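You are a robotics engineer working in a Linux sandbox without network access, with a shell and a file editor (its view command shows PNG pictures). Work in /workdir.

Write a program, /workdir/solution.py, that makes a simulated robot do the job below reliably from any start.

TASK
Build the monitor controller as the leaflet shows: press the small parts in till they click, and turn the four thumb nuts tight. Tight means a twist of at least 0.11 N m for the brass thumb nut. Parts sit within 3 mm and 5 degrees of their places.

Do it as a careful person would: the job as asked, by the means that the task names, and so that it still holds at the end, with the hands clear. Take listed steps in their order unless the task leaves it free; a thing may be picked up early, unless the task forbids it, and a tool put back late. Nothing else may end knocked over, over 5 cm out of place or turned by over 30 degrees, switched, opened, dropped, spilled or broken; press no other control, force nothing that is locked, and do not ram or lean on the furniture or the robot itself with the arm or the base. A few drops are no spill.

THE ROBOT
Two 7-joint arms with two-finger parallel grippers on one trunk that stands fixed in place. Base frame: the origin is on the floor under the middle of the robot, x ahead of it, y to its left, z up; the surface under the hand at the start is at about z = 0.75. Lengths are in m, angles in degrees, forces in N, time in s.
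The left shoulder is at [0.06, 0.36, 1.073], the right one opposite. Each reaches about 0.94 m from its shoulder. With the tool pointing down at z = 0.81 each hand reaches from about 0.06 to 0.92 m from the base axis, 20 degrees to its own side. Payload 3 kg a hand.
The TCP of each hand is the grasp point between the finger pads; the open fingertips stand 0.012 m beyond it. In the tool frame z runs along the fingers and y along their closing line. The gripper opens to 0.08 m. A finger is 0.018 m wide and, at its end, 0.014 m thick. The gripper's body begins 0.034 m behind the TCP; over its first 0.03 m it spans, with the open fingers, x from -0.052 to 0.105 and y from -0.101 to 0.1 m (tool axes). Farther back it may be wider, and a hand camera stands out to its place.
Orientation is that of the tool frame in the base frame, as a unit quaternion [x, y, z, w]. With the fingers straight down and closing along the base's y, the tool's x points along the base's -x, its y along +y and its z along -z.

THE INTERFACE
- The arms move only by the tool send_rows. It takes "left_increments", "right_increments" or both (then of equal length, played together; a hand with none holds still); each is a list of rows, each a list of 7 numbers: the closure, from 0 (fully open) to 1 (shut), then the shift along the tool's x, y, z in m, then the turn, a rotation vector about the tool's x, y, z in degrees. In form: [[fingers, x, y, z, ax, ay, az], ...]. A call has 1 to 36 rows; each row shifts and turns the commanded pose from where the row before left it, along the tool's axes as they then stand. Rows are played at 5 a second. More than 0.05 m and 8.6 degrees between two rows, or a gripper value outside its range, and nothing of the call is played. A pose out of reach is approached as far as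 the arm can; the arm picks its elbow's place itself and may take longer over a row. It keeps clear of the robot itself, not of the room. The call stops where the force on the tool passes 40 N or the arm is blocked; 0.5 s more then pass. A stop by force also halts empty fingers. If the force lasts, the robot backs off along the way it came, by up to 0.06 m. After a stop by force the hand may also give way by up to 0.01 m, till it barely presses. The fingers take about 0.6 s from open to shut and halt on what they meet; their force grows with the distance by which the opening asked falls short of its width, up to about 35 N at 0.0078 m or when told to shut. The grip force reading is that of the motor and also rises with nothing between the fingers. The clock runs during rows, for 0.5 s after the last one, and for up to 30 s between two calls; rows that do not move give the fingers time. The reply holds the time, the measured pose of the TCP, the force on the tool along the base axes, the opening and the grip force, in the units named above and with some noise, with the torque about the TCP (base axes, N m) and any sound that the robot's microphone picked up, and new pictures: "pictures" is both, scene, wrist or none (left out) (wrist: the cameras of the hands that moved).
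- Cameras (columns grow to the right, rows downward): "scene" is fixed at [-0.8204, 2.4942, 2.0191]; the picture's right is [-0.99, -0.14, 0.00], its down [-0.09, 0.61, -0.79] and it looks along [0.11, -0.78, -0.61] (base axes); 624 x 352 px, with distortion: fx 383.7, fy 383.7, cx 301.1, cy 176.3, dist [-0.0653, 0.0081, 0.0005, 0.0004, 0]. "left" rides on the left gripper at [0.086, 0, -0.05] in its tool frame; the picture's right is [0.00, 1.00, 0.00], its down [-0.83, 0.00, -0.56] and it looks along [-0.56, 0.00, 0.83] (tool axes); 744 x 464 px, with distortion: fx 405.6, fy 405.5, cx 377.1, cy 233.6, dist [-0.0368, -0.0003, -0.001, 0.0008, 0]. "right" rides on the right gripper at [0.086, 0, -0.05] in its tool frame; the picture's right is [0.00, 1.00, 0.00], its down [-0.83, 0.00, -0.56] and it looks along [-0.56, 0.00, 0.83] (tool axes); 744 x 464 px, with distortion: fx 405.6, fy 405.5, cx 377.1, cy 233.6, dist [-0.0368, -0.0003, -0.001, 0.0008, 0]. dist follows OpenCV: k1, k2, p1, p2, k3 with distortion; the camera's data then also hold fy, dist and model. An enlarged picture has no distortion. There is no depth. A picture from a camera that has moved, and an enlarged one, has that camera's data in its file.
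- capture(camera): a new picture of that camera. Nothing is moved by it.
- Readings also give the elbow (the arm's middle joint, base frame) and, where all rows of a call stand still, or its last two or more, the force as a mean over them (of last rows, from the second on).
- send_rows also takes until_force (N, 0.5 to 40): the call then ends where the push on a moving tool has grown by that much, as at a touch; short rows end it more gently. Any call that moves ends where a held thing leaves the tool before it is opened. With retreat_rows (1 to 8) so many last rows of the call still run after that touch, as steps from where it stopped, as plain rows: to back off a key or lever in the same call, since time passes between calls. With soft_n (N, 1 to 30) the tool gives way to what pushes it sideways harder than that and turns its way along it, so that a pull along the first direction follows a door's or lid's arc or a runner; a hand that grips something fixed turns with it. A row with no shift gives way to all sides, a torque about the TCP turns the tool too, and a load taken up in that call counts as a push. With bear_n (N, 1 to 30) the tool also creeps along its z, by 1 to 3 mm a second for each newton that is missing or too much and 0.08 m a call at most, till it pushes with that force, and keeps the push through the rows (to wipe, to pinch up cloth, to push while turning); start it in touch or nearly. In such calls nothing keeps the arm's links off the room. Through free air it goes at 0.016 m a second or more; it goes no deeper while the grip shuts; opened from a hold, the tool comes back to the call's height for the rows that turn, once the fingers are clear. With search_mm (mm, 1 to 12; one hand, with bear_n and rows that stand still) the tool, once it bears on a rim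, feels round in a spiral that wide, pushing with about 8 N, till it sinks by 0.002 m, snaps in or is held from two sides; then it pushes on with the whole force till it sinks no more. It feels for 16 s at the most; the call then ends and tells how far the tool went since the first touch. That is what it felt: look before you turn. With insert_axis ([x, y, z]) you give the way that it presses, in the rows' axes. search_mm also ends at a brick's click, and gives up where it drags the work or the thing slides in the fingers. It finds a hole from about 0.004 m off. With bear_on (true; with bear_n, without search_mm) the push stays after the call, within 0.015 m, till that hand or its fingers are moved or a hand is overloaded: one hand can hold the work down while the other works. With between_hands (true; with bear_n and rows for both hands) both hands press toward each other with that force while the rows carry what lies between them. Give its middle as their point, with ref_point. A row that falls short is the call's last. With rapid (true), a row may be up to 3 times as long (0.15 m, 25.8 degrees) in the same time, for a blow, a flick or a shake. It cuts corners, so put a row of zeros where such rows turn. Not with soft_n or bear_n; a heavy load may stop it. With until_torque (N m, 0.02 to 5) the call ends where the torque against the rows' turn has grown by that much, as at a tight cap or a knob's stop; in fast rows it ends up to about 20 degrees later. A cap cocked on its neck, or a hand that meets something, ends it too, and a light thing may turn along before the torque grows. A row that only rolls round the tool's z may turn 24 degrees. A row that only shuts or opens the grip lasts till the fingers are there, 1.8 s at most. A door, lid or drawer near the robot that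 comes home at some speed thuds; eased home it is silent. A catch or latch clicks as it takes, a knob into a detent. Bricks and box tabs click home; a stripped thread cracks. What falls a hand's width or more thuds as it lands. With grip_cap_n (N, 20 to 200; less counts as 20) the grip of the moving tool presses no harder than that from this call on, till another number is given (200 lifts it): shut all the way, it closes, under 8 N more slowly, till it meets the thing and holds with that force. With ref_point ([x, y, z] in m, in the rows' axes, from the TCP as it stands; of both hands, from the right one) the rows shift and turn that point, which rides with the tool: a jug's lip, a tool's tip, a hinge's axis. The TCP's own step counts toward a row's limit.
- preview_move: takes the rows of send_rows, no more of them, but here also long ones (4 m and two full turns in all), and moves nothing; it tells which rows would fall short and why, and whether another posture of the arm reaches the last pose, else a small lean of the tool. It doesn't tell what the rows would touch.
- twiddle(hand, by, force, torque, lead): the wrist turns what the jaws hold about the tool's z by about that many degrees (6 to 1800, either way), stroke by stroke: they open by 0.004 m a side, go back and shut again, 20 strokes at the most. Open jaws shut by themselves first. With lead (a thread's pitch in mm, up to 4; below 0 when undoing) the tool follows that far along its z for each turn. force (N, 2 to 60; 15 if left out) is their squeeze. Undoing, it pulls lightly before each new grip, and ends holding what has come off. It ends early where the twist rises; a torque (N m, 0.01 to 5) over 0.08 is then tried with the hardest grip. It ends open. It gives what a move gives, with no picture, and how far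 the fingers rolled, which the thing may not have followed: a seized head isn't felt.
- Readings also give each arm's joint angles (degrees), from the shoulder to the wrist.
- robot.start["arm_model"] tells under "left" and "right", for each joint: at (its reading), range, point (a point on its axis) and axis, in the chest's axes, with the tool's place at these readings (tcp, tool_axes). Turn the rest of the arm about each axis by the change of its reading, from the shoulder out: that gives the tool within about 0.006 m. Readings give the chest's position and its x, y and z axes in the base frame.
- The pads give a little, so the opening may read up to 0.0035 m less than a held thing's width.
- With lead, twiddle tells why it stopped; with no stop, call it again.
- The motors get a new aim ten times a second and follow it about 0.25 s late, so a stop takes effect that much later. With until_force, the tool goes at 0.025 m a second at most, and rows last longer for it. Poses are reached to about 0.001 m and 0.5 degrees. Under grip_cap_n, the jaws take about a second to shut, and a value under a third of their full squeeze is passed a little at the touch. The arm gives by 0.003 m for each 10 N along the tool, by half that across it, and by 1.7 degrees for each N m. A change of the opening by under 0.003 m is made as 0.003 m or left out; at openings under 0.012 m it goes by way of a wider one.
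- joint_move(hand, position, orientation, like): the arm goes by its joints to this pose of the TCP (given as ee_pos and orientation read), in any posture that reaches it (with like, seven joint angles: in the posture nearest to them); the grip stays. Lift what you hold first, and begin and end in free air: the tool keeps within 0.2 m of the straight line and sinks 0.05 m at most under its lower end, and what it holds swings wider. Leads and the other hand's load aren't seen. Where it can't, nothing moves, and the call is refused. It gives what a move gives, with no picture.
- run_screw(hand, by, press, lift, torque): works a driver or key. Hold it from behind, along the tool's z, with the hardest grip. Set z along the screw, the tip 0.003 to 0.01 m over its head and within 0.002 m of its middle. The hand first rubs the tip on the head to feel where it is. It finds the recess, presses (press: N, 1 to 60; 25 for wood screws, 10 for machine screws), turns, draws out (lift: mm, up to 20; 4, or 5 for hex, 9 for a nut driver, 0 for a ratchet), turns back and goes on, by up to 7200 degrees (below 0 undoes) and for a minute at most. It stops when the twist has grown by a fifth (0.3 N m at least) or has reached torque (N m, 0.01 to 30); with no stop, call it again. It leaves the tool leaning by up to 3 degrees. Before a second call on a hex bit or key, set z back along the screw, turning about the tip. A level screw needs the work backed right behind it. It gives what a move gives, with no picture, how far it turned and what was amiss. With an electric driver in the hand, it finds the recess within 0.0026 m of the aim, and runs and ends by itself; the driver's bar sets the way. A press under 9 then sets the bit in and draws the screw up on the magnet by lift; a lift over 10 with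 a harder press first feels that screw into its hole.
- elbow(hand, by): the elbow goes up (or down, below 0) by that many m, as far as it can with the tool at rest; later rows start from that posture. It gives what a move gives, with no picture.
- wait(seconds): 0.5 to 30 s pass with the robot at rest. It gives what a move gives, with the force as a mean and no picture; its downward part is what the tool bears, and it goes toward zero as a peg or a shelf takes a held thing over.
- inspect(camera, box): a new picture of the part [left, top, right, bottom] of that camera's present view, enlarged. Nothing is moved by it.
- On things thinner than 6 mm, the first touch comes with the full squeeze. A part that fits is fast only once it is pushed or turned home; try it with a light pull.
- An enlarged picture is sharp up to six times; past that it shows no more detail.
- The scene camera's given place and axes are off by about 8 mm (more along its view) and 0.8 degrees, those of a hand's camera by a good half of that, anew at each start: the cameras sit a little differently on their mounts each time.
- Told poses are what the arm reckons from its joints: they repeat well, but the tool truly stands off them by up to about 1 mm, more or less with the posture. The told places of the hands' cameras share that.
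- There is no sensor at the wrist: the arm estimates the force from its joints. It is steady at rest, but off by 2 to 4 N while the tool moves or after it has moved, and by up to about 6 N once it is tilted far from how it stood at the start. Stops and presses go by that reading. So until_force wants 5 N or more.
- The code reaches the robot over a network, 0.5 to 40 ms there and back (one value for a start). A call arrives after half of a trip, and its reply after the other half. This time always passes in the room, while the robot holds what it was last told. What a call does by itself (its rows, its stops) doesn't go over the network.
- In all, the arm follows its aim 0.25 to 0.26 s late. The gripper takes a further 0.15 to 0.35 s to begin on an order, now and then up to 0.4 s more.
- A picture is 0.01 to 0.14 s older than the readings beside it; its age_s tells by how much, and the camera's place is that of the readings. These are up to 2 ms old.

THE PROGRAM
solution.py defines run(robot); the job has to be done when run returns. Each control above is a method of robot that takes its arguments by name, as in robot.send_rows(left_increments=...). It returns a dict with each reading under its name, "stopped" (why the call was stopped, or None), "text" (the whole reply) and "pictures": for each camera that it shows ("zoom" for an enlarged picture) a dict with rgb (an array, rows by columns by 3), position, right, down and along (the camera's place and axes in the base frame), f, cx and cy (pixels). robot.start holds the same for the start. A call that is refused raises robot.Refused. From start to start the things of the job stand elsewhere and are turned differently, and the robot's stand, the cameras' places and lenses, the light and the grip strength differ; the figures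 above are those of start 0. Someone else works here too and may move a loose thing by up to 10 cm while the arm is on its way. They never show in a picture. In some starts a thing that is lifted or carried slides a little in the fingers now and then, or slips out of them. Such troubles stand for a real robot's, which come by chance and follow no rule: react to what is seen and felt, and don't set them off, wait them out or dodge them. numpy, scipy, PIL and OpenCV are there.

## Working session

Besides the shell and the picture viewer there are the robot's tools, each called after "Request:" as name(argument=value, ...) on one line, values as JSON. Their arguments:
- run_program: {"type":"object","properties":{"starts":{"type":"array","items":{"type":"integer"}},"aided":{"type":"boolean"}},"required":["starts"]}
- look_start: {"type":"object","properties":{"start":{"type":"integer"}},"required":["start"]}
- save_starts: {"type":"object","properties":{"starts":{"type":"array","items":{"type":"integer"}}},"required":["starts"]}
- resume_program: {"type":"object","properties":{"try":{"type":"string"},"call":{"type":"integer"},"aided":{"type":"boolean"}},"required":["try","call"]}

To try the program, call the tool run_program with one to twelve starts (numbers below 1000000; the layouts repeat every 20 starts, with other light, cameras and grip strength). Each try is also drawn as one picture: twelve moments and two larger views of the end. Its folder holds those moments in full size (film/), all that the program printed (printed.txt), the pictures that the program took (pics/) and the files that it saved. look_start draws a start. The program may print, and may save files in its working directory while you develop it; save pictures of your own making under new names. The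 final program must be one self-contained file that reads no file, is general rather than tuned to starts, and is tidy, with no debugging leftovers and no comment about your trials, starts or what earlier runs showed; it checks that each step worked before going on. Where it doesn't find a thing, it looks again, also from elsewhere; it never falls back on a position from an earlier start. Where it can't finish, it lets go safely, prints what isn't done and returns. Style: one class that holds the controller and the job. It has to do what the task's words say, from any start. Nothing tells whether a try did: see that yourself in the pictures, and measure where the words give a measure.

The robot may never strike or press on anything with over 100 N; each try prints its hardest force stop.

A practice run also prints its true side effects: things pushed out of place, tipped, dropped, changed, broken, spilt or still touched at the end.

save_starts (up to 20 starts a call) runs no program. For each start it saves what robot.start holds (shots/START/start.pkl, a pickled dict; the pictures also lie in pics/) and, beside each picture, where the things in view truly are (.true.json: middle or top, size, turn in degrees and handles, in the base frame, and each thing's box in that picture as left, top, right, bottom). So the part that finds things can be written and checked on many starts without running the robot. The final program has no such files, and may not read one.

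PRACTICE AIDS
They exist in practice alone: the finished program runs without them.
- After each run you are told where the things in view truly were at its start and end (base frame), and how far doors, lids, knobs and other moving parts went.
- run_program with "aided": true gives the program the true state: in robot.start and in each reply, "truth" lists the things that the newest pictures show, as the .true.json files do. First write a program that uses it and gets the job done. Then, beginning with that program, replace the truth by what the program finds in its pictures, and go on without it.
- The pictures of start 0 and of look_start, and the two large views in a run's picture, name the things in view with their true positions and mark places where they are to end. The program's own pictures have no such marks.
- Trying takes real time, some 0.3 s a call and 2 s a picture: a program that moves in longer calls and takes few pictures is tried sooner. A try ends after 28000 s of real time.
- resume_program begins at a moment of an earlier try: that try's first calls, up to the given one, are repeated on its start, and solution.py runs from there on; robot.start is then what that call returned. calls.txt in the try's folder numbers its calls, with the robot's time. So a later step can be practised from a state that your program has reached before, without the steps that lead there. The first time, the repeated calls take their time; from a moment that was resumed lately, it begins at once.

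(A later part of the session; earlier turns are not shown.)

```bash
cd /workdir; sed -n 420,800p src/40_builder.py
```

```text
            key = hand.side, id(grasp)
            if cost + onward_costs.get(key, 0) < best.cost:
                cost += crowding(self.room(tool, grasp, obstacles)) + self.setback(hand, tool)
                if onward and cost < best.cost and key not in onward_costs:
                    onward_costs[key] = onward(hand, grasp).cost
                if cost + onward_costs.get(key, 0) < best.cost:
                    best = Record(cost=cost + onward_costs.get(key, 0), hand=hand, grasp=grasp, tool=tool)
        return best

    def plan_put(self, hand, grasp, stage):
        twins = np.array(TWINS["base" if stage.name == "board" else stage.name])
        twins = twins[-twins[:, 2, :3] @ grasp.pose[:3, 2] > 0.8]
        return self.easiest([(hand, grasp, self.base.pose @ shift(z=2) @ stage.seat @ twins @ grasp.pose)],
                            self.obstacles(hand.load))

    def plan_handover(self, giver, given, stage):
        """The pose of a part at which the other hand takes it from above, and that hand's grasp."""
        taker, spot, best = giver.other, self.free_spots()[0] + 130 * UP, Record(cost=np.inf)
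        meetings = np.array([shift(*spot) @ turn(y=inward) @ turn(x=-taker.sign * lean) @ turn(z=spin)
                             for inward, lean, spin in product((0, 15, 30), (30, 45, 60, 75, 90), range(0, 360, 15))])
        for grasp in top_grasps(stage.name):
            onward = self.plan_put(taker, grasp, stage).cost
            for twin in TWINS[stage.name] if onward < best.cost else []:
                costs = strain(giver.sign, meetings @ given.pose) + strain(taker.sign, meetings @ twin @ grasp.pose)
                if onward + costs.min() < best.cost:
                    room = gap(hand_form(round(given.width)), given.pose, hand_form(grasp.opening), twin @ grasp.pose)
                    cost = onward + costs.min() + crowding(room + 0.5)
                    if cost < best.cost:
                        best = Record(cost=cost, meeting=meetings[costs.argmin()], twin=twin, grasp=grasp)
        return best

    def plan_pick(self, thing, grasps, onward=None):
        poses = thing.pose @ np.array(TWINS[thing.name])
        return self.easiest([(hand, grasp, poses @ grasp.approach) for hand in self.hands for grasp in grasps],
                            self.obstacles(thing), onward)

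    def plan_fetch(self, thing, stage):
        """A pick from which a part gets to its seat: straight, or else by way of the other hand."""
        plan = self.plan_pick(thing, top_grasps(thing.name), partial(self.plan_put, stage=stage))
        plan.straight = True
        if plan.cost == np.inf:
            plan = self.plan_pick(thing, low_grasps(thing.name), partial(self.plan_handover, stage=stage))
            plan.straight = False
        return plan

    def free_spots(self):
        """Points on the mat with room round them, the handiest first."""
        spots = apply(self.mat, [(x, y, 0) for x in range(-130, 81, 15) for y in range(-270, 271, 15)])
        taken = np.vstack([apply(pose, form.frame[::4]) for form, pose in self.obstacles() if form is not MAT_FORM])
        room = KDTree(taken[:, :2]).query(spots[:, :2])[0]
        room[distance(self.base.form, self.base.pose, spots + 7.5 * UP) < 5] = 0
        return spots[np.argsort(norm(spots[:, :2] - [520, 0]) / 100 - np.minimum(room, 60) / 12)]

    def plan_set_down(self, hand, stage):
        """A tool pose that lays the held part level on a free spot, best one from which it can be fetched."""
        load, grasp = hand.load, Record(**{**vars(hand.grasp), "pose": inverse(hand.hold)})
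        (tools, costs), plans = layings(load.name, grasp), []
        for spot in self.free_spots()[:90:3]:
            there = shift(*spot + 0.5 * UP)
            for k in np.argsort(costs + strain(hand.sign, there @ tools))[:14]:
                laid = Record(name=load.name, form=load.form, pose=there @ level_poses(load.name)[k])
                plan = self.easiest([(hand, grasp, there @ tools[[k]])], self.obstacles())
                plan.cost += costs[k] - grasp.cost
                if plan.cost < np.inf and all(gap(laid.form, laid.pose, *other) > 4 for other in self.obstacles()[1:]):
                    plan.cost += min(self.plan_fetch(laid, stage).cost, 30)
                    plans.append(plan)
            if plans and min(plan.cost for plan in plans) < 9 + len(plans) / 2:
                break
        if plans:
            return min(plans, key=lambda plan: plan.cost).tool
        tool = shift(*(self.free_spots()[0] - apply(load.pose, load.form.middle))) @ hand.tool
        corners = np.vstack([apply(hand.hold, load.form.corners), hand_form(round(hand.width)).corners])
        return shift(z=MAT + 0.5 - apply(tool, corners)[:, 2].min()) @ tool

    # Handling

    def take(self, thing, plan):
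        """Shuts a hand on a thing, after a last look at it."""
        hand, grasp, way = plan.hand, plan.grasp, inverse(thing.pose) @ plan.tool
        self.travel(hand, plan.tool @ shift(z=-28), grasp.opening)
        views = self.screen([self.close_up(hand, thing)], thing)
        score, thing.pose = polish(views, thing.name, thing.pose, [1, 1, 0.3, 0.5, 0.5, 1], restarts=0)
        if score < 0.22:
            raise RuntimeError(f"the {thing.name} has moved")
        goal = thing.pose @ way
        self.feel(hand, goal @ shift(z=-9), stride=6)
        self.feel(hand, goal, stride=3)
        miss = apply(inverse(goal), hand.tool[:3, 3])
        if norm(miss) > 2.5:
            raise RuntimeError(f"the fingers meet something on their way to the {thing.name}")
        self.shut(hand, thing.name, grasp)
        self.phantoms = [(name, there) for name, there in self.phantoms if norm(there - hand.tool[:3, 3]) > 45]
        return shift(-miss[0], 0, -miss[2]) @ inverse(grasp.pose)

    def carry(self, hand, thing, hold, grasp):
        hand.load, hand.hold, hand.grasp, hand.held_width, hand.fit = thing, hold, grasp, hand.width, 0
        self.loose = [other for other in self.loose if other is not thing]

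    def pick(self, thing, plan):
        hand = plan.hand
        self.carry(hand, thing, self.take(thing, plan), plan.grasp)
        self.move(hand, shift(z=25) @ hand.aim, 8)
        self.sight_load(hand)
        return hand

    def set_down(self, hand, stage):
        goal = self.plan_set_down(hand, stage)
        self.travel(hand, shift(z=22) @ goal)
        self.feel(hand, shift(z=-2) @ goal, force=6, stride=3)
        self.release(hand, hand.grasp.opening + 2)
        self.move(hand, hand.aim @ shift(z=-28), 10)

    def hand_over(self, giver, stage):
        taker, load = giver.other, giver.load
        plan = self.plan_handover(giver, Record(pose=inverse(giver.hold), width=giver.width), stage)
        if plan.cost == np.inf:
            raise RuntimeError(f"the other hand can't get at the {load.name}")
        self.travel(giver, plan.meeting @ inverse(giver.hold))
        self.sight_load(giver)
        way = plan.twin @ plan.grasp.pose
        self.travel(taker, load.pose @ way @ shift(z=-110), plan.grasp.opening, alone=False)
        views = []
        for offset in (shift(50, 0, -70), shift(z=-18)):
            self.move(taker, load.pose @ way @ offset, 16)
            views.append(self.close_up(taker, load))
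            views[-1].screens = [(hand_form(round(giver.width)), giver.tool)]
        score, pose = polish(views, load.name, load.pose, [1.5, 1.5, 1.5, 1.5, 1.5, 1.5], restarts=4)
        if score < 0.2:
            raise RuntimeError(f"the {load.name} isn't seen in the other hand")
        goal = pose @ way
        self.feel(taker, goal @ shift(z=-8))
        self.feel(taker, goal, stride=2.5)
        miss = apply(inverse(goal), taker.tool[:3, 3])
        if norm(miss) > 2:
            raise RuntimeError(f"the fingers meet something on their way to the {load.name}")
        self.shut(taker, load.name, plan.grasp)
        self.carry(taker, load, shift(-miss[0], 0, -miss[2]) @ inverse(plan.grasp.pose), plan.grasp)
        giver.load = None
        self.withdraw(giver)
        return taker

    def withdraw(self, hand):
        """Opens an empty hand and backs it away, also from the other hand."""
        self.open(hand, max(hand.width + 10, 14))
        self.move(hand, hand.aim @ shift(8, 0, -15), 6, exact=False)
        self.move(hand, hand.aim @ shift(25, 0, -80), 25, exact=False)

    def fetch(self, thing, stage):
        """Gets a part into a hand that can put it in. It is moved to a better place first if need be."""
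        for _ in range(4):
            plan = self.plan_fetch(thing, stage)
            if plan.cost < np.inf:
                hand = self.pick(thing, plan)
                return hand if plan.straight else self.hand_over(hand, stage)
            plan = self.plan_pick(thing, any_grasps(thing.name))
            if plan.cost == np.inf:
                plan = self.plan_pick(thing, rough_grasps(thing))
            if plan.cost == np.inf:
                break
            self.set_down(self.pick(thing, plan), stage)
            self.study(thing)
        raise RuntimeError(f"there is no way to grasp the {thing.name}")

    def height(self, thing, stage):
        """How far a part is above its seat."""
        return (apply(thing.pose, thing.form.middle) - apply(self.base.pose @ stage.seat, thing.form.middle))[2]

    def insert(self, hand, stage):
        """Lowers the held part into its seat by sight and touch, and lets it go.

        If it lands on the rim instead, that touch gives the depth which a single picture lacks.
        A nut isn't lifted again, for its thread may have caught.
        """
        load, host = hand.load, "board" if stage.clicks else "base"
        plan = self.plan_put(hand, Record(**{**vars(hand.grasp), "pose": inverse(hand.hold)}), stage)
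        if plan.cost == np.inf:
            raise RuntimeError(f"the {load.name} can't be put in as it is held")
        seat = shift(z=-2) @ inverse(self.base.pose) @ plan.tool @ hand.hold
        if stage.name == "board":
            self.base.pose, seat = self.base.pose @ seat @ inverse(stage.seat), stage.seat

        def above(height, x=0, y=0):
            return self.base.pose @ shift(z=height) @ seat @ inverse(hand.hold) @ shift(x, y)

        aside = 95 if load.name == "cover" else 65
        sides = [self.lifted(hand, above(stage.depth + 35, 0, y)) for y in (-aside, aside)]
        self.travel(hand, min(sides, key=lambda pose: strain(hand.sign, pose)))
        self.sight_load(hand)
        views = [self.picture(hand)]
        self.sight_work(views, host)
        self.travel(hand, above(stage.depth + 10))
        self.sight_work([*views, self.sight_load(hand), self.picture(hand)], host, reach=1)
        self.clicked = False
        for x, y in TRIES:
            self.feel(hand, above(stage.depth + 3, x, y))
            self.feel(hand, above(-2, x, y), force=7, stride=2.5)
            touched = height = self.height(load, stage)
            if stage.name == "nut":
                if touched > stage.depth - 0.8:
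                    self.push(hand, 12, 1.5, sway=2.5)
                return self.release(hand, hand.grasp.opening)
            for force, sway in ((32, 0), (35, 3.5), (38, 5)):
                if stage.clicks and not self.clicked:
                    self.push(hand, force, 3.5, sway)
                elif not stage.clicks and 2 < height < stage.depth - 2.5:
                    self.push(hand, 12, height, sway)
                height = self.height(load, stage)
                if height < 2 or stage.clicks and height < touched - 2.5:
                    break
            if self.clicked or height < max(touched - 1.5, stage.depth - 2.5):
                return self.release(hand, hand.grasp.opening)
            hand.hold = inverse(hand.tool) @ shift(z=stage.depth - height) @ load.pose
            self.move(hand, shift(z=8) @ hand.aim, 4)
            self.sight_work([self.sight_load(hand, sink=0.05), self.picture(hand)], host, reach=1)
        raise RuntimeError(f"the {load.name} doesn't go in")

    def press(self, thing, stage):
        """Presses a part home with shut fingertips, till it clicks."""
        tips = Record(width=0, opening=0, cost=0)
        top = self.base.pose @ stage.seat @ shift(z=2 * thing.form.middle[2] + 1.5 + TIP)
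        plan = self.easiest([(hand, tips, top @ np.array(ANY_WAY[::6]) @ DOWN) for hand in self.hands],
                            self.obstacles(thing))
        if plan.cost == np.inf:
            raise RuntimeError(f"no hand can press the {thing.name}")
        hand = plan.hand
        self.travel(hand, plan.tool @ shift(z=-14), opening=0.1)
        for force, sway in ((33, 0), (38, 3)):
            if not self.clicked:
                self.feel(hand, plan.tool @ shift(z=4), force=6, stride=2.5)
                self.push(hand, force, 12, sway)
                self.move(hand, plan.tool @ shift(z=-14), 8)
        return hand

    def tighten(self, hand, nut, stage):
        """Runs a nut down its stud till the twist is well over what is asked for.

        The hand starts square to the work, with room for half a turn of the wrist. It drifts as it
        twiddles and takes the work along, so it returns to its place between the turns.
        """
        height, grasp = self.height(nut, stage), top_grasps("nut")[0]
        start = placed(self.base.pose, nut.pose[:3, 3]) @ grasp.pose
        start = start @ turn(z=roll(hand.sign, start)[0] - 80)
        self.open(hand, grasp.opening + 2)
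        for turns in range(0, 18, 2):
            self.move(hand, shift(z=-min(turns * PITCH, height)) @ start, 3)
            reply = self.read(self.robot.twiddle(hand=hand.side, by=720, force=35, torque=TWIST, lead=PITCH))
            hand.aim, hand.closure = hand.tool, 1 - hand.width / 80
            if "nothing" in str(reply["stopped"]):
                raise RuntimeError("the nut has come off its stud")
            stalled = re.search(r"about ([\d.]+) N m", str(reply["stopped"]))
            if "torque asked for" in str(reply["stopped"]) or stalled and float(stalled[1]) > 0.75 * TWIST:
                self.place_work(shift(*(hand.tool - start)[:2, 3]) @ self.base.pose)
                return
        raise RuntimeError("the nut doesn't get tight")

    def confirm(self, hand, thing, stage):
        """Checks that a part has clicked or is seen in its seat; from then on it belongs to the work."""
        if not (stage.clicks and self.clicked):
            self.travel(hand, self.lifted(hand, hand.aim), opening=50)
            self.sight_work([self.picture(hand)], "board" if stage.clicks else "base")
            thing.pose = self.base.pose @ stage.seat
            views = self.screen([self.close_up(hand, thing)], thing)
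            score, pose = polish(views, thing.name, thing.pose, [0.3, 0.3, 3, 1, 1, 1], restarts=6)
            if score < 0.3 or mismatch(thing.name, pose[None], thing.pose) > (0.6 if stage.clicks else 2.5):
                raise RuntimeError(f"the {thing.name} isn't home")
        self.loose = [other for other in self.loose if other is not thing]
        thing.seat, thing.pose = stage.seat, self.base.pose @ stage.seat
        self.built.append(thing)
        self.clicked = False

    # The job

    def clear_base(self):
        """Slides the base a little if it rests on a pin, or if a stud is out of reach or too near the leaflet."""
        self.sight_work(self.views_of(self.base), "base")
        fittings = apply(self.mat, np.vstack([form.frame for form in MAT_FITTINGS]))

        def trouble(slide):
            pose = shift(*slide) @ self.base.pose
            tools = pose @ np.array([shift(*stud, 65) for stud in STUDS]) @ DOWN
            reach = np.min([posture(hand.sign, tools)[0] for hand in self.hands], axis=0).max()
            depth = ((tools[:, :3, 3] + 34 * UP - self.leaflet[:3, 3]) @ self.leaflet[:3, 0]).max() + 95
            propped = distance(BASE_FOOT, pose, fittings).min() < (5 if norm(slide) else 0.5)
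            return max(reach - 680, depth + 15, 0) + 15 * propped + norm(slide) / 20

        slides = product(range(0, 360, 15), (0, 15, 25, 35, 42))
        slide = min((apply(turn(z=angle), [length, 0, 0]) for angle, length in slides), key=trouble)
        if norm(slide):
            plan = self.plan_pick(self.base, top_grasps("base"))
            if plan.cost == np.inf:
                return
            self.take(self.base, plan)
            self.feel(plan.hand, shift(*slide) @ plan.hand.tool, force=20)
            self.place_work(shift(*slide) @ self.base.pose)
            self.open(plan.hand, plan.grasp.opening + 4)
            self.move(plan.hand, shift(z=35) @ plan.hand.aim, 12)
            self.take_stock(self.survey())

    def install(self, stage):
        """Brings a part into its seat, unless it is there already, and makes it fast."""
        if stage.name == "board":
            self.clear_base()
        things = [thing for thing in self.loose if thing.name == stage.name]
        if not things:
            raise RuntimeError(f"no {stage.name} is to be seen")
        thing = max(things, key=lambda one: one.score + self.at_seat(one.pose, stage) + 0.15 * self.on_work(one))
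        self.phantoms.append((thing.name, apply(thing.pose, thing.form.middle)))
        hand = self.study(thing)
        self.clicked &= self.at_seat(thing.pose, stage) and self.height(thing, stage) < 1.8
        if not self.at_seat(thing.pose, stage):
            hand = self.fetch(thing, stage)
            self.insert(hand, stage)
        elif stage.name == "nut":
            plan = self.plan_pick(thing, top_grasps("nut"))
            if plan.cost == np.inf:
                raise RuntimeError("no hand can turn the nut")
            self.take(thing, plan)
            hand = plan.hand
        if stage.name == "nut":
            self.tighten(hand, thing, stage)
        self.move(hand, shift(z=30) @ hand.aim, 8)
        if stage.clicks and not self.clicked:
            hand = self.press(thing, stage)
        self.confirm(hand, thing, stage)

    def free_hands(self, stage):
        """Gets the hands clear; what they hold is laid on the mat."""
        for hand in self.hands:
            if hand.load and hand.width < hand.held_width - 2.5:
                self.release(hand, hand.grasp.opening)
            if not hand.load:
                if hand.tool[2, 3] < MAT + 200:
                    self.withdraw(hand)
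                self.park(hand)
        for hand in self.hands:
            if hand.load:
                self.set_down(hand, stage)
                self.park(hand)

    def recover(self, stage):
        """Starts afresh after a mishap."""
        self.setbacks.append(self.last_goal)
        self.free_hands(stage)
        if self.fixtures:
            self.take_stock(self.survey())

    def build(self):
        mishaps = RuntimeError, ValueError, self.robot.Refused
        while len(self.built) <= len(STAGES) and self.failures < 10:
            stage = self.stage()
            try:
                if self.failures:
                    self.recover(stage)
                if not self.fixtures:
                    self.orient()
                self.install(stage)
                self.failures = 0
            except mishaps as mishap:
                print(f"Trouble with the {stage.name}: {mishap}")
                self.failures += 1
        for _ in range(3):
            try:
                self.free_hands(stage)
                break
            except mishaps as mishap:
                print(f"Trouble in getting the hands clear: {mishap}")
        undone = [stage.name for stage in STAGES[len(self.built) - 1:]]
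        print("Not built in: " + ", ".join(undone) if undone else "The controller is built.")


def run(robot):
    Builder(robot).build()
```

```bash
cd /workdir; cat src/30_hand.py; cat src/00_head.py
```

```text
# The hand: its shape, its reach and the ways in which it can hold each part.

def finger_solids(opening):
    solids = []
    for sign in (1, -1):
        tip, neck, root = ((0, sign * (opening / 2 + y)) for y in (7, 11.3, 26))
        solids += [block("black", (18, 14), (-6, TIP), tip), block("white", (22, 10), (-34, -6), root, (21, 8.5), neck)]
    return solids


@cache
def finger_form(opening):
    return shape(8, *finger_solids(opening))


@cache
def hand_form(opening):
    return shape(5, *finger_solids(opening), block("white", (44, 204), (-100, -34)),
                 block("black", (26, 36), (-88, -52), (-39, 0)), block("black", (84, 28), (-88, -55), (64, 0)),
                 rod("white", 116, (-240, -100), sides=8))


def finger_edges(sign):
    """The two edges of a fully open finger that its camera sees best."""
    x, y = np.array([1, 0, 0]), np.array([0, sign, 0])
    pad = block("black", (2, 2), (0, 2), (0, sign * 45))
    pad.edges = [(8.75 * x + 49.45 * y - 5 * UP, 8.75 * x + 49.15 * y + 7 * UP, x, unit(y - x), False),
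                 (7.4 * x + 42.55 * y + 11 * UP, 7.4 * x + 47.55 * y + 11 * UP, x, UP, False)]
    return pad


FINGER_EDGES = shape(0.5, finger_edges(1), finger_edges(-1), sheer=5)
PAD_POINTS = np.array(list(product([*range(-8, -2), *range(3, 9)], [0], [*range(-5, 2), *range(6, 12)])))


def shoulder(sign):
    return np.array([60, 360 * sign, 1073])


def roll(sign, tools):
    """About how far the last joint is from the middle of its range, and that middle as a heading."""
    out = tools[..., :3, 3] - shoulder(sign)
    middle = np.degrees(np.arctan2(out[..., 1], out[..., 0])) - 45 * sign
    yaw = np.degrees(np.arctan2(-tools[..., 1, 0] - tools[..., 0, 1], tools[..., 1, 1] - tools[..., 0, 0]))
    return wrap(yaw - middle), middle


def posture(sign, tools):
    """With the elbow up: the wrist's distance from the shoulder, and its bend along and across the arm."""
    out, along = tools[..., :3, 3] - shoulder(sign), tools[..., :3, 2]
    wrist = out - 207 * along - 88 * unit(out - along * (out * along).sum(-1, keepdims=True))
    reach, level = norm(wrist), unit(wrist * [1, 1, 0])
    forearm = np.arcsin(wrist[..., 2] / reach) - np.arccos(np.minimum((reach + 47600 / reach) / 785.6, 1))
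    bend = 78 + np.degrees(forearm - np.arctan2((along * level).sum(-1), -along[..., 2]))
    return reach, bend, np.degrees(np.arcsin((along * np.cross(UP, level)).sum(-1)))


def strain(sign, tools):
    """How awkward poses are for an arm; infinite where it may not reach them.

    A straight wrist can't lean sideways: the elbow would swing out instead.
    """
    along, rolled = tools[..., :3, 2], roll(sign, tools)[0]
    reach, bend, across = posture(sign, tools)
    rolled = np.maximum(abs(rolled), abs(rolled + 65 * np.arctan2(across, np.maximum(bend, 0) + 10)))
    straight = np.minimum(abs(across), 36) - bend
    lean = np.degrees(np.arccos(np.clip(-along[..., 2], -1, 1)))
    apart = norm(tools[..., :2, 3] - 150 * along[..., :2] - parking(-sign)[:2, 3])
    cost = ((lean / 40) ** 2 + (rolled / 150) ** 2 + (rolled / 140) ** 8 + np.maximum(straight + 5, 0) ** 2 / 150
            + np.maximum(reach - 620, 0) ** 2 / 4000 + np.maximum(reach - 700, 0) / 8 + np.maximum(330 - apart, 0) / 60)
    feasible = (230 < reach) & (reach < 714) & (rolled < 158) & (straight < 15) & (bend < 140) & (lean < 95)
    return np.where(feasible & (apart > 250), cost, np.inf)


def splayed(sign, tool, elbow):
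    """Whether an elbow has drifted outward and can be raised again without straightening the wrist."""
    _, bend, across = posture(sign, tool)
    outward = unit(np.cross(UP, tool[:3, 3] - 207 * tool[:3, 2] - shoulder(sign))) * sign
    return (elbow - shoulder(sign)) @ outward > 35 and (abs(across) < 4 or bend > 20)


def crowding(room):
    """The cost of passing something with so little room."""
    return 0.35 * max(3 - room, 0) ** 2 if room > 0.3 else np.inf


def parking(sign):
    return shift(560, 400 * sign, 1000) @ DOWN


def path(hand, goal, stride):
    """Poses along a straight line, turning the way that keeps the last joint within its range."""
    (first, first_middle), (last, last_middle) = roll(hand.sign, hand.aim), roll(hand.sign, goal)
    wrist = hand.sign * (hand.joints[6] + 45)
    first, last = first_middle + wrist + wrap(first - wrist), last_middle + last
    if abs(wrap(last - first)) < 5:
        last = first + wrap(last - first)
    ends = [np.r_[pose[:3, 3], rotation_vector(swing(-UP, pose[:3, 2]))[:2], yaw]
            for pose, yaw in ((hand.aim, first), (goal, last))]
    change = ends[1] - ends[0]
    count = int(max(norm(change[:3]) / stride, norm(change[3:]) / 7)) + 1
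    return [shift(*at[:3]) @ turn(*at[3:5]) @ turn(z=at[5]) @ DOWN for at in np.linspace(*ends, count + 1)[1:]]


def hold(spots, yaws=(0,), leans=(0,), rolls=(0,), low=None, squeeze=200):
    """From above: spots (x, z) for the fingertips, closing directions, and leans along and across
    the pads. For handing the part over: the height up to which the fingers may cover it."""
    return Record(spots=list(spots), yaws=yaws, leans=leans, rolls=rolls, low=low, squeeze=squeeze)


HOLDS = {
    "base": hold([(-63, 30), (63, 30)], squeeze=20),
    "board": hold([*product((0, -8, 8, -18, 18, -30, 30), (-4.5, -3.5, -2.6)), (-26, 6.2)], (0, 180), squeeze=20),
    "heat sink": hold([(0, 7.5), (0, 11.5)], (0, 90), leans=(0, -12, 12), low=6),
    "red module": hold([(0, 14.5)], (0, 180), low=13),
    "blue module": hold([(0, 14.5)], (0, 180), low=13),
    "fuse": hold(product((-3, 3), [13]), leans=(-8, 8), low=10.3),
    "jumper": hold([(0, 18)], low=14.5),
    "spacer": hold([(0, 16), (0, 20)], leans=(0, -15, 15, -30, 30), low=14, squeeze=25),
    "cover": hold(product((0, -8, 8), (-2.5, -0.2)), rolls=range(-16, 17, 4), squeeze=20),
    "nut": hold([(0, 5.6)], low=4.2, squeeze=20),
}


def make_grasp(name, pose, askew=0, cost=0):
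    """A tool pose in the frame of a part, centred on what lies between the fingers.

    The hand comes askew by an angle, and the part lines up with it as the fingers shut.
    """
    form = HEAT_SINK_HULL if name == "heat sink" else FORMS[name]
    points = apply(inverse(pose), np.vstack([form.frame, form.skin.point]))
    held = points[(abs(points[:, 0]) < 9) & (points[:, 2] < TIP), 1]
    low, high = (held.min(), held.max()) if len(held) else (0, 0)
    touch = min((distance(form, inverse(pose), PAD_POINTS + [0, y, 0]) < 0).sum() for y in (low + 1, high - 1))
    pose = pose @ shift(y=(low + high) / 2)
    return Record(pose=pose, approach=pose @ shift(z=TIP - 4) @ turn(x=askew) @ shift(z=4 - TIP), width=high - low,
                  opening=round(max(high - low + 6 + abs(askew) / 6, 13)), touch=touch,
                  cost=cost + 40 / (touch + 4) + abs(askew) / 12)


@cache
def top_grasps(name):
    way, half_width = HOLDS[name], FORMS[name].size[1] / 2
    return [make_grasp(name, shift(x, np.sign(rolled) * half_width, z) @ turn(z=yaw) @ turn(x=rolled) @ DOWN
                       @ turn(y=lean) @ shift(z=-TIP), cost=abs(lean) / 8 + abs(rolled) / 2 + abs(x) / 30)
            for (x, z), yaw, lean, rolled in product(way.spots, way.yaws, way.leans, way.rolls)]


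@cache
def low_grasps(name):
    """Grasps from the side that leave the top of a part free."""
    low = HOLDS[name].low
    yaws = [] if low is None else [0] if name in ROUND else range(0, 360, 90)
    grasps = [make_grasp(name, shift(z=low - 9) @ turn(z=yaw) @ DOWN @ turn(y=-90) @ shift(z=depth - TIP))
              for yaw, depth in product(yaws, (3.5, 2, 0.5))]
    return [grasp for grasp in grasps if grasp.touch > 3]


@cache
def level_poses(name):
    return grounded(FORMS[name], (attitudes(name, True)[:, None] @ np.array(TWINS[name])).reshape(-1, 4, 4), 0)


def layings(name, grasp):
    """For each level pose: the tool pose that lays a part down so, and a cost.

    The part may drop a little where the fingers touch first. Upside down, it can't be fetched.
    """
    poses = level_poses(name)
    tools = poses @ grasp.pose
    drops = np.maximum(grounded(hand_form(grasp.opening), tools, 0)[:, 2, 3] - tools[:, 2, 3], 0)
    tools[:, 2, 3] += drops
    return tools, np.where(drops < 3.5, drops, np.inf) + 12 * (poses[:, 2, 2] < -0.9)


@cache
def any_grasps(name):
    """All grasps that are good enough to lay a part down better."""
    if HOLDS[name].low is None:
        return top_grasps(name)
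    ways = (DOWN, turn(x=90) @ DOWN, turn(z=90) @ DOWN)[:2 if name in ROUND else 3]
    poses = [shift(*FORMS[name].middle) @ way @ turn(y=lean) @ turn(z=flip) @ shift(offset, 0, depth - TIP)
             for way, lean, flip, offset, depth in product(
                 ways, range(0, 360, 15), (0, 180), (0, -5.5, 5.5, -10, 10, -13, 13), (3.5, 2, 0.5, -1.5, -4))]
    grasps = []
    for pose in poses:
        grasp = make_grasp(name, pose)
        tools, costs = layings(name, grasp)
        cost = (costs + 5 * (1 + tools[:, 2, 2])).min()
        grasps += [make_grasp(name, pose, askew, cost) for askew in (0, -12, 12) if grasp.touch > 7]
    return grasps


def rough_grasps(thing):
    """Grasps that take a cornered part from above, across whatever lies between the fingers."""
    middle = inverse(thing.pose) @ shift(*apply(thing.pose, thing.form.middle))
    grasps = [make_grasp(thing.name, middle @ turn(z=yaw) @ DOWN @ turn(y=lean) @ shift(offset, 0, depth - TIP))
              for yaw, lean, offset, depth in product(range(0, 360, 10), (0, -20, 20, -40, 40), (0, -6, 6), (4, 2, 0))]
    return [grasp for grasp in grasps if 2 < grasp.width < 68]


"""Builds the monitor controller with two arms and their hand cameras.

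Lengths are in mm, angles in degrees, forces in N. A pose is a 4 x 4 matrix, in the robot's
base frame unless its name says otherwise.
"""
import re
from functools import cache, partial
from itertools import combinations, permutations, product, zip_longest
from types import SimpleNamespace as Record

import cv2
import numpy as np
from scipy.spatial import KDTree
from scipy.spatial.transform import Rotation


def shift(x=0.0, y=0.0, z=0.0):
    pose = np.eye(4)
    pose[:3, 3] = x, y, z
    return pose


def turn(x=0.0, y=0.0, z=0.0):
    """The pose of a rotation vector."""
    pose = np.eye(4)
    pose[:3, :3] = cv2.Rodrigues(np.radians([x, y, z], dtype=float))[0]
    return pose


def inverse(pose):
    back = np.eye(4)
    back[:3, :3] = pose[:3, :3].T
    back[:3, 3] = -pose[:3, :3].T @ pose[:3, 3]
    return back


def apply(pose, points):
    return np.asarray(points, float) @ pose[:3, :3].T + pose[:3, 3]


def placed(pose, point):
    """The same orientation at another point."""
    return shift(*(np.asarray(point) - pose[:3, 3])) @ pose


def rotation_vector(pose):
    return Rotation.from_matrix(pose[:3, :3]).as_rotvec(degrees=True)


def norm(vectors):
    return np.linalg.norm(vectors, axis=-1)


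def unit(vectors):
    return vectors / (norm(vectors)[..., None] + 1e-12)


def heading(vector):
    return np.degrees(np.arctan2(vector[1], vector[0]))


def wrap(angle, period=360):
    return (angle + period / 2) % period - period / 2


def between(a, b):
    """The angle between two directions."""
    return np.degrees(np.arccos(np.clip(unit(np.asarray(a, float)) @ unit(np.asarray(b, float)), -1, 1)))


def swing(a, b):
    """The shortest turn that takes direction a to direction b."""
    return turn(*(unit(np.cross(a, b)) * between(a, b)))


UP = np.array([0.0, 0.0, 1.0])
DOWN = turn(y=180)
TABLE = 750.0
MAT = TABLE + 7.0
TIP = 11.7
```

```bash
cd /workdir; cat src/10_shapes.py src/15_parts.py
```

```text
# Shapes: each thing is a few convex solids, each of one paint.

MAT_COLOUR = np.array([62, 92, 125])
COLOURS = [  # paint, then its hue, saturation and value in a picture that is balanced on the mat
    ("mat", (188, 216.5), (0.22, 2), (14, 999)),
    ("green", (85, 155), (0.14, 2), (20, 999)),
    ("brass", (30, 50), (0.45, 2), (14, 999)),
    ("brass", (45, 78), (0.3, 2), (14, 999)),
    ("red", (-32, 11), (0.48, 2), (20, 999)),
    ("blue", (216.5, 245), (0.33, 2), (14, 999)),
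    ("orange", (12, 30), (0.55, 2), (45, 999)),
    ("orange", (11, 29), (0.31, 2), (165, 999)),
    ("yellow", (36, 55), (0.5, 2), (25, 999)),
    ("yellow", (36, 66), (0.42, 2), (150, 999)),
    ("black", (-99, 999), (-1, 2), (-99, 47)),
    ("black", (-99, 999), (-1, 0.22), (-99, 72)),
    ("white", (-99, 70), (-1, 0.42), (66, 999)),
    ("white", (-99, 999), (-1, 0.15), (66, 999)),
    ("pink", (-18, 14), (0.17, 0.5), (55, 999)),
]
PAINTS = [*dict.fromkeys(colour[0] for colour in COLOURS), "light", "dark"]


def solid(paint, foot, top, rounded=False, smooth=False):
    """The convex solid between two polygons that run anticlockwise.

    The upright edges of a rounded solid, and all edges of a smooth one, show only in its outline.
    """
    foot, top = np.asarray(foot, float), np.asarray(top, float)
    after = np.roll(np.arange(len(foot)), -1)
    sides = unit(np.cross(foot[after] - foot, top - foot))
    up = unit(np.cross(foot[1] - foot[0], foot[2] - foot[1]))
    edges, faces = [], []
    for i, j in enumerate(after):
        edges += [(foot[i], foot[j], sides[i], -up, smooth), (top[i], top[j], sides[i], up, smooth),
                  (foot[j], top[j], sides[i], sides[j], smooth or rounded)]
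        faces += [(foot[i], foot[j], top[j]), (foot[i], top[j], top[i]),
                  (top[i], top[j], top.mean(0)), (foot[j], foot[i], foot.mean(0))]
    normals = np.vstack([sides, up, -up])
    offsets = (normals * np.vstack([foot, top[0], foot[0]])).sum(1)
    return Record(paint=PAINTS.index(paint), corners=np.vstack([foot, top]), edges=edges,
                  faces=np.array(faces), planes=np.c_[normals, offsets])


def block(paint, size, z, at=(0, 0), top_size=None, top_at=None, smooth=False):
    square = np.array([[-0.5, -0.5], [0.5, -0.5], [0.5, 0.5], [-0.5, 0.5]])
    return solid(paint, np.c_[square * size + at, [z[0]] * 4],
                 np.c_[square * (top_size or size) + (top_at or at), [z[1]] * 4], smooth=smooth)


def rod(paint, diameter, z, at=(0, 0), sides=24):
    angles = np.arange(sides) * 2 * np.pi / sides
    ring = np.c_[np.cos(angles), np.sin(angles)] * diameter / 2 + at
    return solid(paint, np.c_[ring, [z[0]] * sides], np.c_[ring, [z[1]] * sides], rounded=sides > 6)


def shape(pitch, *solids, sheer=0.05):
    """Joins solids, with samples about a pitch apart along their edges and twice that on their faces.

    The solids hide only what lies deeper than sheer behind them.
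    """
    corners = np.vstack([one.corners for one in solids])
    form = Record(planes=np.vstack([one.planes for one in solids]), sheer=sheer, paint=solids[0].paint,
                  firsts=np.cumsum([0] + [len(one.planes) for one in solids[:-1]]), corners=corners,
                  middle=(corners.min(0) + corners.max(0)) / 2, size=np.ptp(corners, axis=0))
    rows = []
    for one in solids:
        for start, end, left, right, smooth in one.edges:
            count = int(norm(end - start) / pitch + 0.5) or int(norm(end - start) > 0.4)
            rows += [[*(start + (end - start) * (k + 0.5) / count), *unit(end - start), *left, *right, smooth,
                      one.paint] for k in range(count)]
    rows = np.array(rows)
    form.edge = Record(point=rows[:, :3], along=rows[:, 3:6], left=rows[:, 6:9], right=rows[:, 9:12],
                       smooth=rows[:, 12] > 0, paint=rows[:, 13].astype(int))
    form.frame = np.vstack([corners, form.edge.point])
    faces = np.vstack([one.faces for one in solids])
    paints = np.concatenate([[one.paint] * len(one.faces) for one in solids])
    spans = np.cross(faces[:, 1] - faces[:, 0], faces[:, 2] - faces[:, 0])
    tally = np.cumsum(norm(spans)) / 2
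    chosen = np.searchsorted(tally, np.arange(pitch ** 2, tally[-1], 2 * pitch ** 2))
    points = (faces[chosen] * np.random.default_rng(0).dirichlet(np.ones(3), len(chosen))[..., None]).sum(1)
    outer = distance(form, np.eye(4), points + unit(spans[chosen]) * 0.02) > 0
    form.skin = Record(point=points[outer], normal=unit(spans[chosen])[outer], paint=paints[chosen][outer])
    return form


def hides(form, pose, eye, points):
    """Whether a shape lies between the eye and each of the points."""
    back = inverse(pose)
    planes = form.planes.astype(np.float32)
    start = np.float32(apply(back, points)) @ planes[:, :3].T - planes[:, 3] + form.sheer
    slope = np.float32(apply(back, eye)) @ planes[:, :3].T - planes[:, 3] + form.sheer - start
    crossing = -start / np.where(slope == 0, 1e-9, slope)
    enter = np.maximum.reduceat(np.where(slope < 0, crossing, 0), form.firsts, axis=1)
    leave = np.minimum.reduceat(np.where(slope >= 0, crossing, 1), form.firsts, axis=1)
    return (enter < leave).any(1)


def distance(form, pose, points):
    """About how far each point lies outside a shape; below 0 it lies inside."""
    beyond = apply(inverse(pose), points) @ form.planes[:, :3].T - form.planes[:, 3]
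    return np.maximum.reduceat(beyond, form.firsts, axis=1).min(1)


def gap(form, pose, other, other_pose):
    """About how much room there is between two shapes, up to 8."""
    least = 8
    for (a, a_pose), (b, b_pose) in permutations([(form, pose), (other, other_pose)]):
        points = apply(inverse(a_pose) @ b_pose, b.frame)
        points = points[(abs(points - a.middle) < a.size / 2 + 8).all(1)]
        least = distance(a, np.eye(4), points).min(initial=least) if len(points) else least
    return least


# The kit. A part's z points up as it is built in; a small part's origin is the middle of its underside.

STUDS = list(product((-63, 63), (-22, 22)))
BOARD_TOP = 16.6
EITHER_WAY = [np.eye(4), turn(z=180)]
CUBE_WAYS = np.array([turn(*way) for way in Rotation.create_group("O").as_rotvec(degrees=True)])
ANY_WAY = [turn(z=angle) for angle in range(0, 360, 15)]


def module_shape(paint, width):
    return shape(1, block(paint, (width - 0.2, 5.9), (5.7, 21.6)), block("brass", (width - 4.9, 2.4), (0, 5.7)),
                 block("black", (0.61 * width - 3, 0.2), (11.6, 17.8), (0, -3.1)))


def bore(diameter, z, at=(0, 0), paint="dark"):
    return rod(paint, diameter, (z, z + 0.03), at, sides=12)


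FORMS = {
    "base": shape(
        3, block("white", (168.6, 83), (7.3, 7.8)), block("black", (130, 44), (0, 7.3)),
        *[rod("brass", 9, (7.8, 15), at, sides=6) for at in STUDS],
        *[rod("white", 4, (15, 54), at, sides=10) for at in STUDS]),
    "board": shape(
        2.5, block("green", (139.7, 57.7), (-1.6, 0)), block("white", (26.5, 26.5), (0, 5), (-12, 3)),
        block("black", (21.5, 21.5), (5, 5.03), (-12, 3), smooth=True),
        block("black", (15.9, 7.2), (0, 7), (-46, 4)), block("white", (21, 7.4), (0, 7), (20, 3)),
        block("orange", (19.4, 6.6), (0, 7), (54, 4)), block("green", (10.9, 8.9), (0, 7), (42.5, 20.5)),
        block("blue", (30.7, 10.7), (0, 12.4), (-26, -23.5)), block("white", (14.2, 10.5), (0, 6), (6, -23.5)),
        block("black", (8.6, 12.6), (0, 10.8), (34, -22.5)),
        *[bore(9.6, 0, at, "brass") for at in STUDS], *[bore(5.1, 0.03, at) for at in STUDS]),
    "heat sink": shape(
        1.5, block("black", (21.8, 21.8), (0, 2.7), smooth=True),
        *[block(paint, (1.08, 21.8), z, ((k - 3.5) * 2.96, 0), smooth=True)
          for k in range(8) for paint, z in (("black", (2.7, 16.7)), ("light", (16.7, 16.73)))]),
    "red module": module_shape("red", 16),
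    "blue module": module_shape("blue", 21),
    "fuse": shape(1, block("orange", (18.9, 4.9), (6.3, 16.7)), block("orange", (19.5, 5.8), (16.7, 18.7)),
                  *[block("white", (5.3, 1.2), (0, 6.3), (x, 0)) for x in (-4.6, 4.6)]),
    "jumper": shape(1, block("yellow", (10, 8.4), (5.7, 21.8), top_size=(11, 6.2)),
                    block("black", (6.9, 4.8), (0, 5.7))),
    "spacer": shape(2, rod("white", 12.1, (0.3, 27.7)), bore(5, 27.3), bore(5, 0.7), sheer=0.8),
    "cover": shape(2.5, block("dark", (146, 58), (0, 3), smooth=True),
                   *[bore(5.3, 1.5, at, "mat") for at in STUDS], sheer=2),
    "nut": shape(2, rod("brass", 18.5, (5.5, 11.3)), rod("brass", 9, (0.2, 5.5)), bore(4.6, 11.3), bore(4.4, 0.5),
                 sheer=0.8),
}
ROUND = ("spacer", "nut")
LARGE = ("base", "board", "cover")
TWINS = {
    "base": EITHER_WAY, "board": [np.eye(4)], "heat sink": EITHER_WAY, "red module": [np.eye(4)],
    "blue module": [np.eye(4)], "fuse": EITHER_WAY, "jumper": EITHER_WAY, "nut": ANY_WAY,
    "spacer": ANY_WAY + [way @ shift(z=28) @ turn(x=180) for way in ANY_WAY],
    "cover": EITHER_WAY + [way @ shift(z=3) @ turn(x=180) for way in EITHER_WAY],
}
HEAT_SINK_HULL = shape(1.5, block("black", (21.8, 21.8), (0, 16.7), smooth=True))
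BASE_FOOT = shape(10, block("white", (168.6, 83), (-7, 7.8)))
MAT_FORM = shape(10, block("mat", (320, 640), (-7, 0)))
BENCH_EDGE = -200  # the near one, in the frame of the mat
LEAFLET_FORM = shape(10, block("white", (3, 420), (0, 297), smooth=True))
LEAFLET_ON_MAT = shift(190, 0, -7) @ turn(y=27)
MAT_FITTINGS = [  # bars, holders and pins, in the frame of the mat
    shape(3, *[block("pink", (40, 8), (0, 8), at) for at in product((17.5, -86), (180, 250))]),
    shape(3, block("pink", (16, 30), (0, 8), (-21, -145)), block("pink", (20, 22), (0, 8), (-21, -210)),
          block("pink", (17, 26), (0, 8), (-96, -210)), block("pink", (17, 31), (0, 8), (-96, -275))),
    shape(2, *[rod("white", 3, (0, 8), (98.5, y), sides=6) for y in (144, 190, 236, 282)]),
    shape(2, *[rod("white", 3, (0, 5), (69, y), sides=6) for y in (-140, -188, -236, -284)]),
]
USUAL_UP = {"red module": (0, -1, 0), "blue module": (0, -1, 0), "fuse": (0, 1, 0), "jumper": (0, 1, 0)}


def stage(name, at, depth, clicks=False):
    """A part's seat in the frame of the base, and how far above it the part meets its guide."""
    return Record(name=name, seat=shift(*at), depth=depth, clicks=clicks)


STAGES = [
    stage("board", (0, 0, BOARD_TOP), 39),
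    stage("heat sink", (-12, 3, BOARD_TOP + 2), 3.7, clicks=True),
    stage("blue module", (20, 3, BOARD_TOP + 1.4), 5.6, clicks=True),
    stage("red module", (-46, 4, BOARD_TOP + 1.4), 5.6, clicks=True),
    stage("fuse", (54, 4, BOARD_TOP + 0.7), 6.3, clicks=True),
    stage("jumper", (42.5, 20.5, BOARD_TOP + 1.3), 5.7, clicks=True),
    *[stage("spacer", (*stud, BOARD_TOP), 37.4) for stud in STUDS],
    stage("cover", (0, 0, BOARD_TOP + 28), 9.4),
    *[stage("nut", (*stud, BOARD_TOP + 31), 6.4) for stud in STUDS],
]
TRIES = [(0, 0), (0, 0), (0.8, 0), (-0.8, 0), (0, 0.7), (0, -0.7), (1.6, 0), (-1.6, 0)]
PITCH = 0.7
TWIST = 0.22
```

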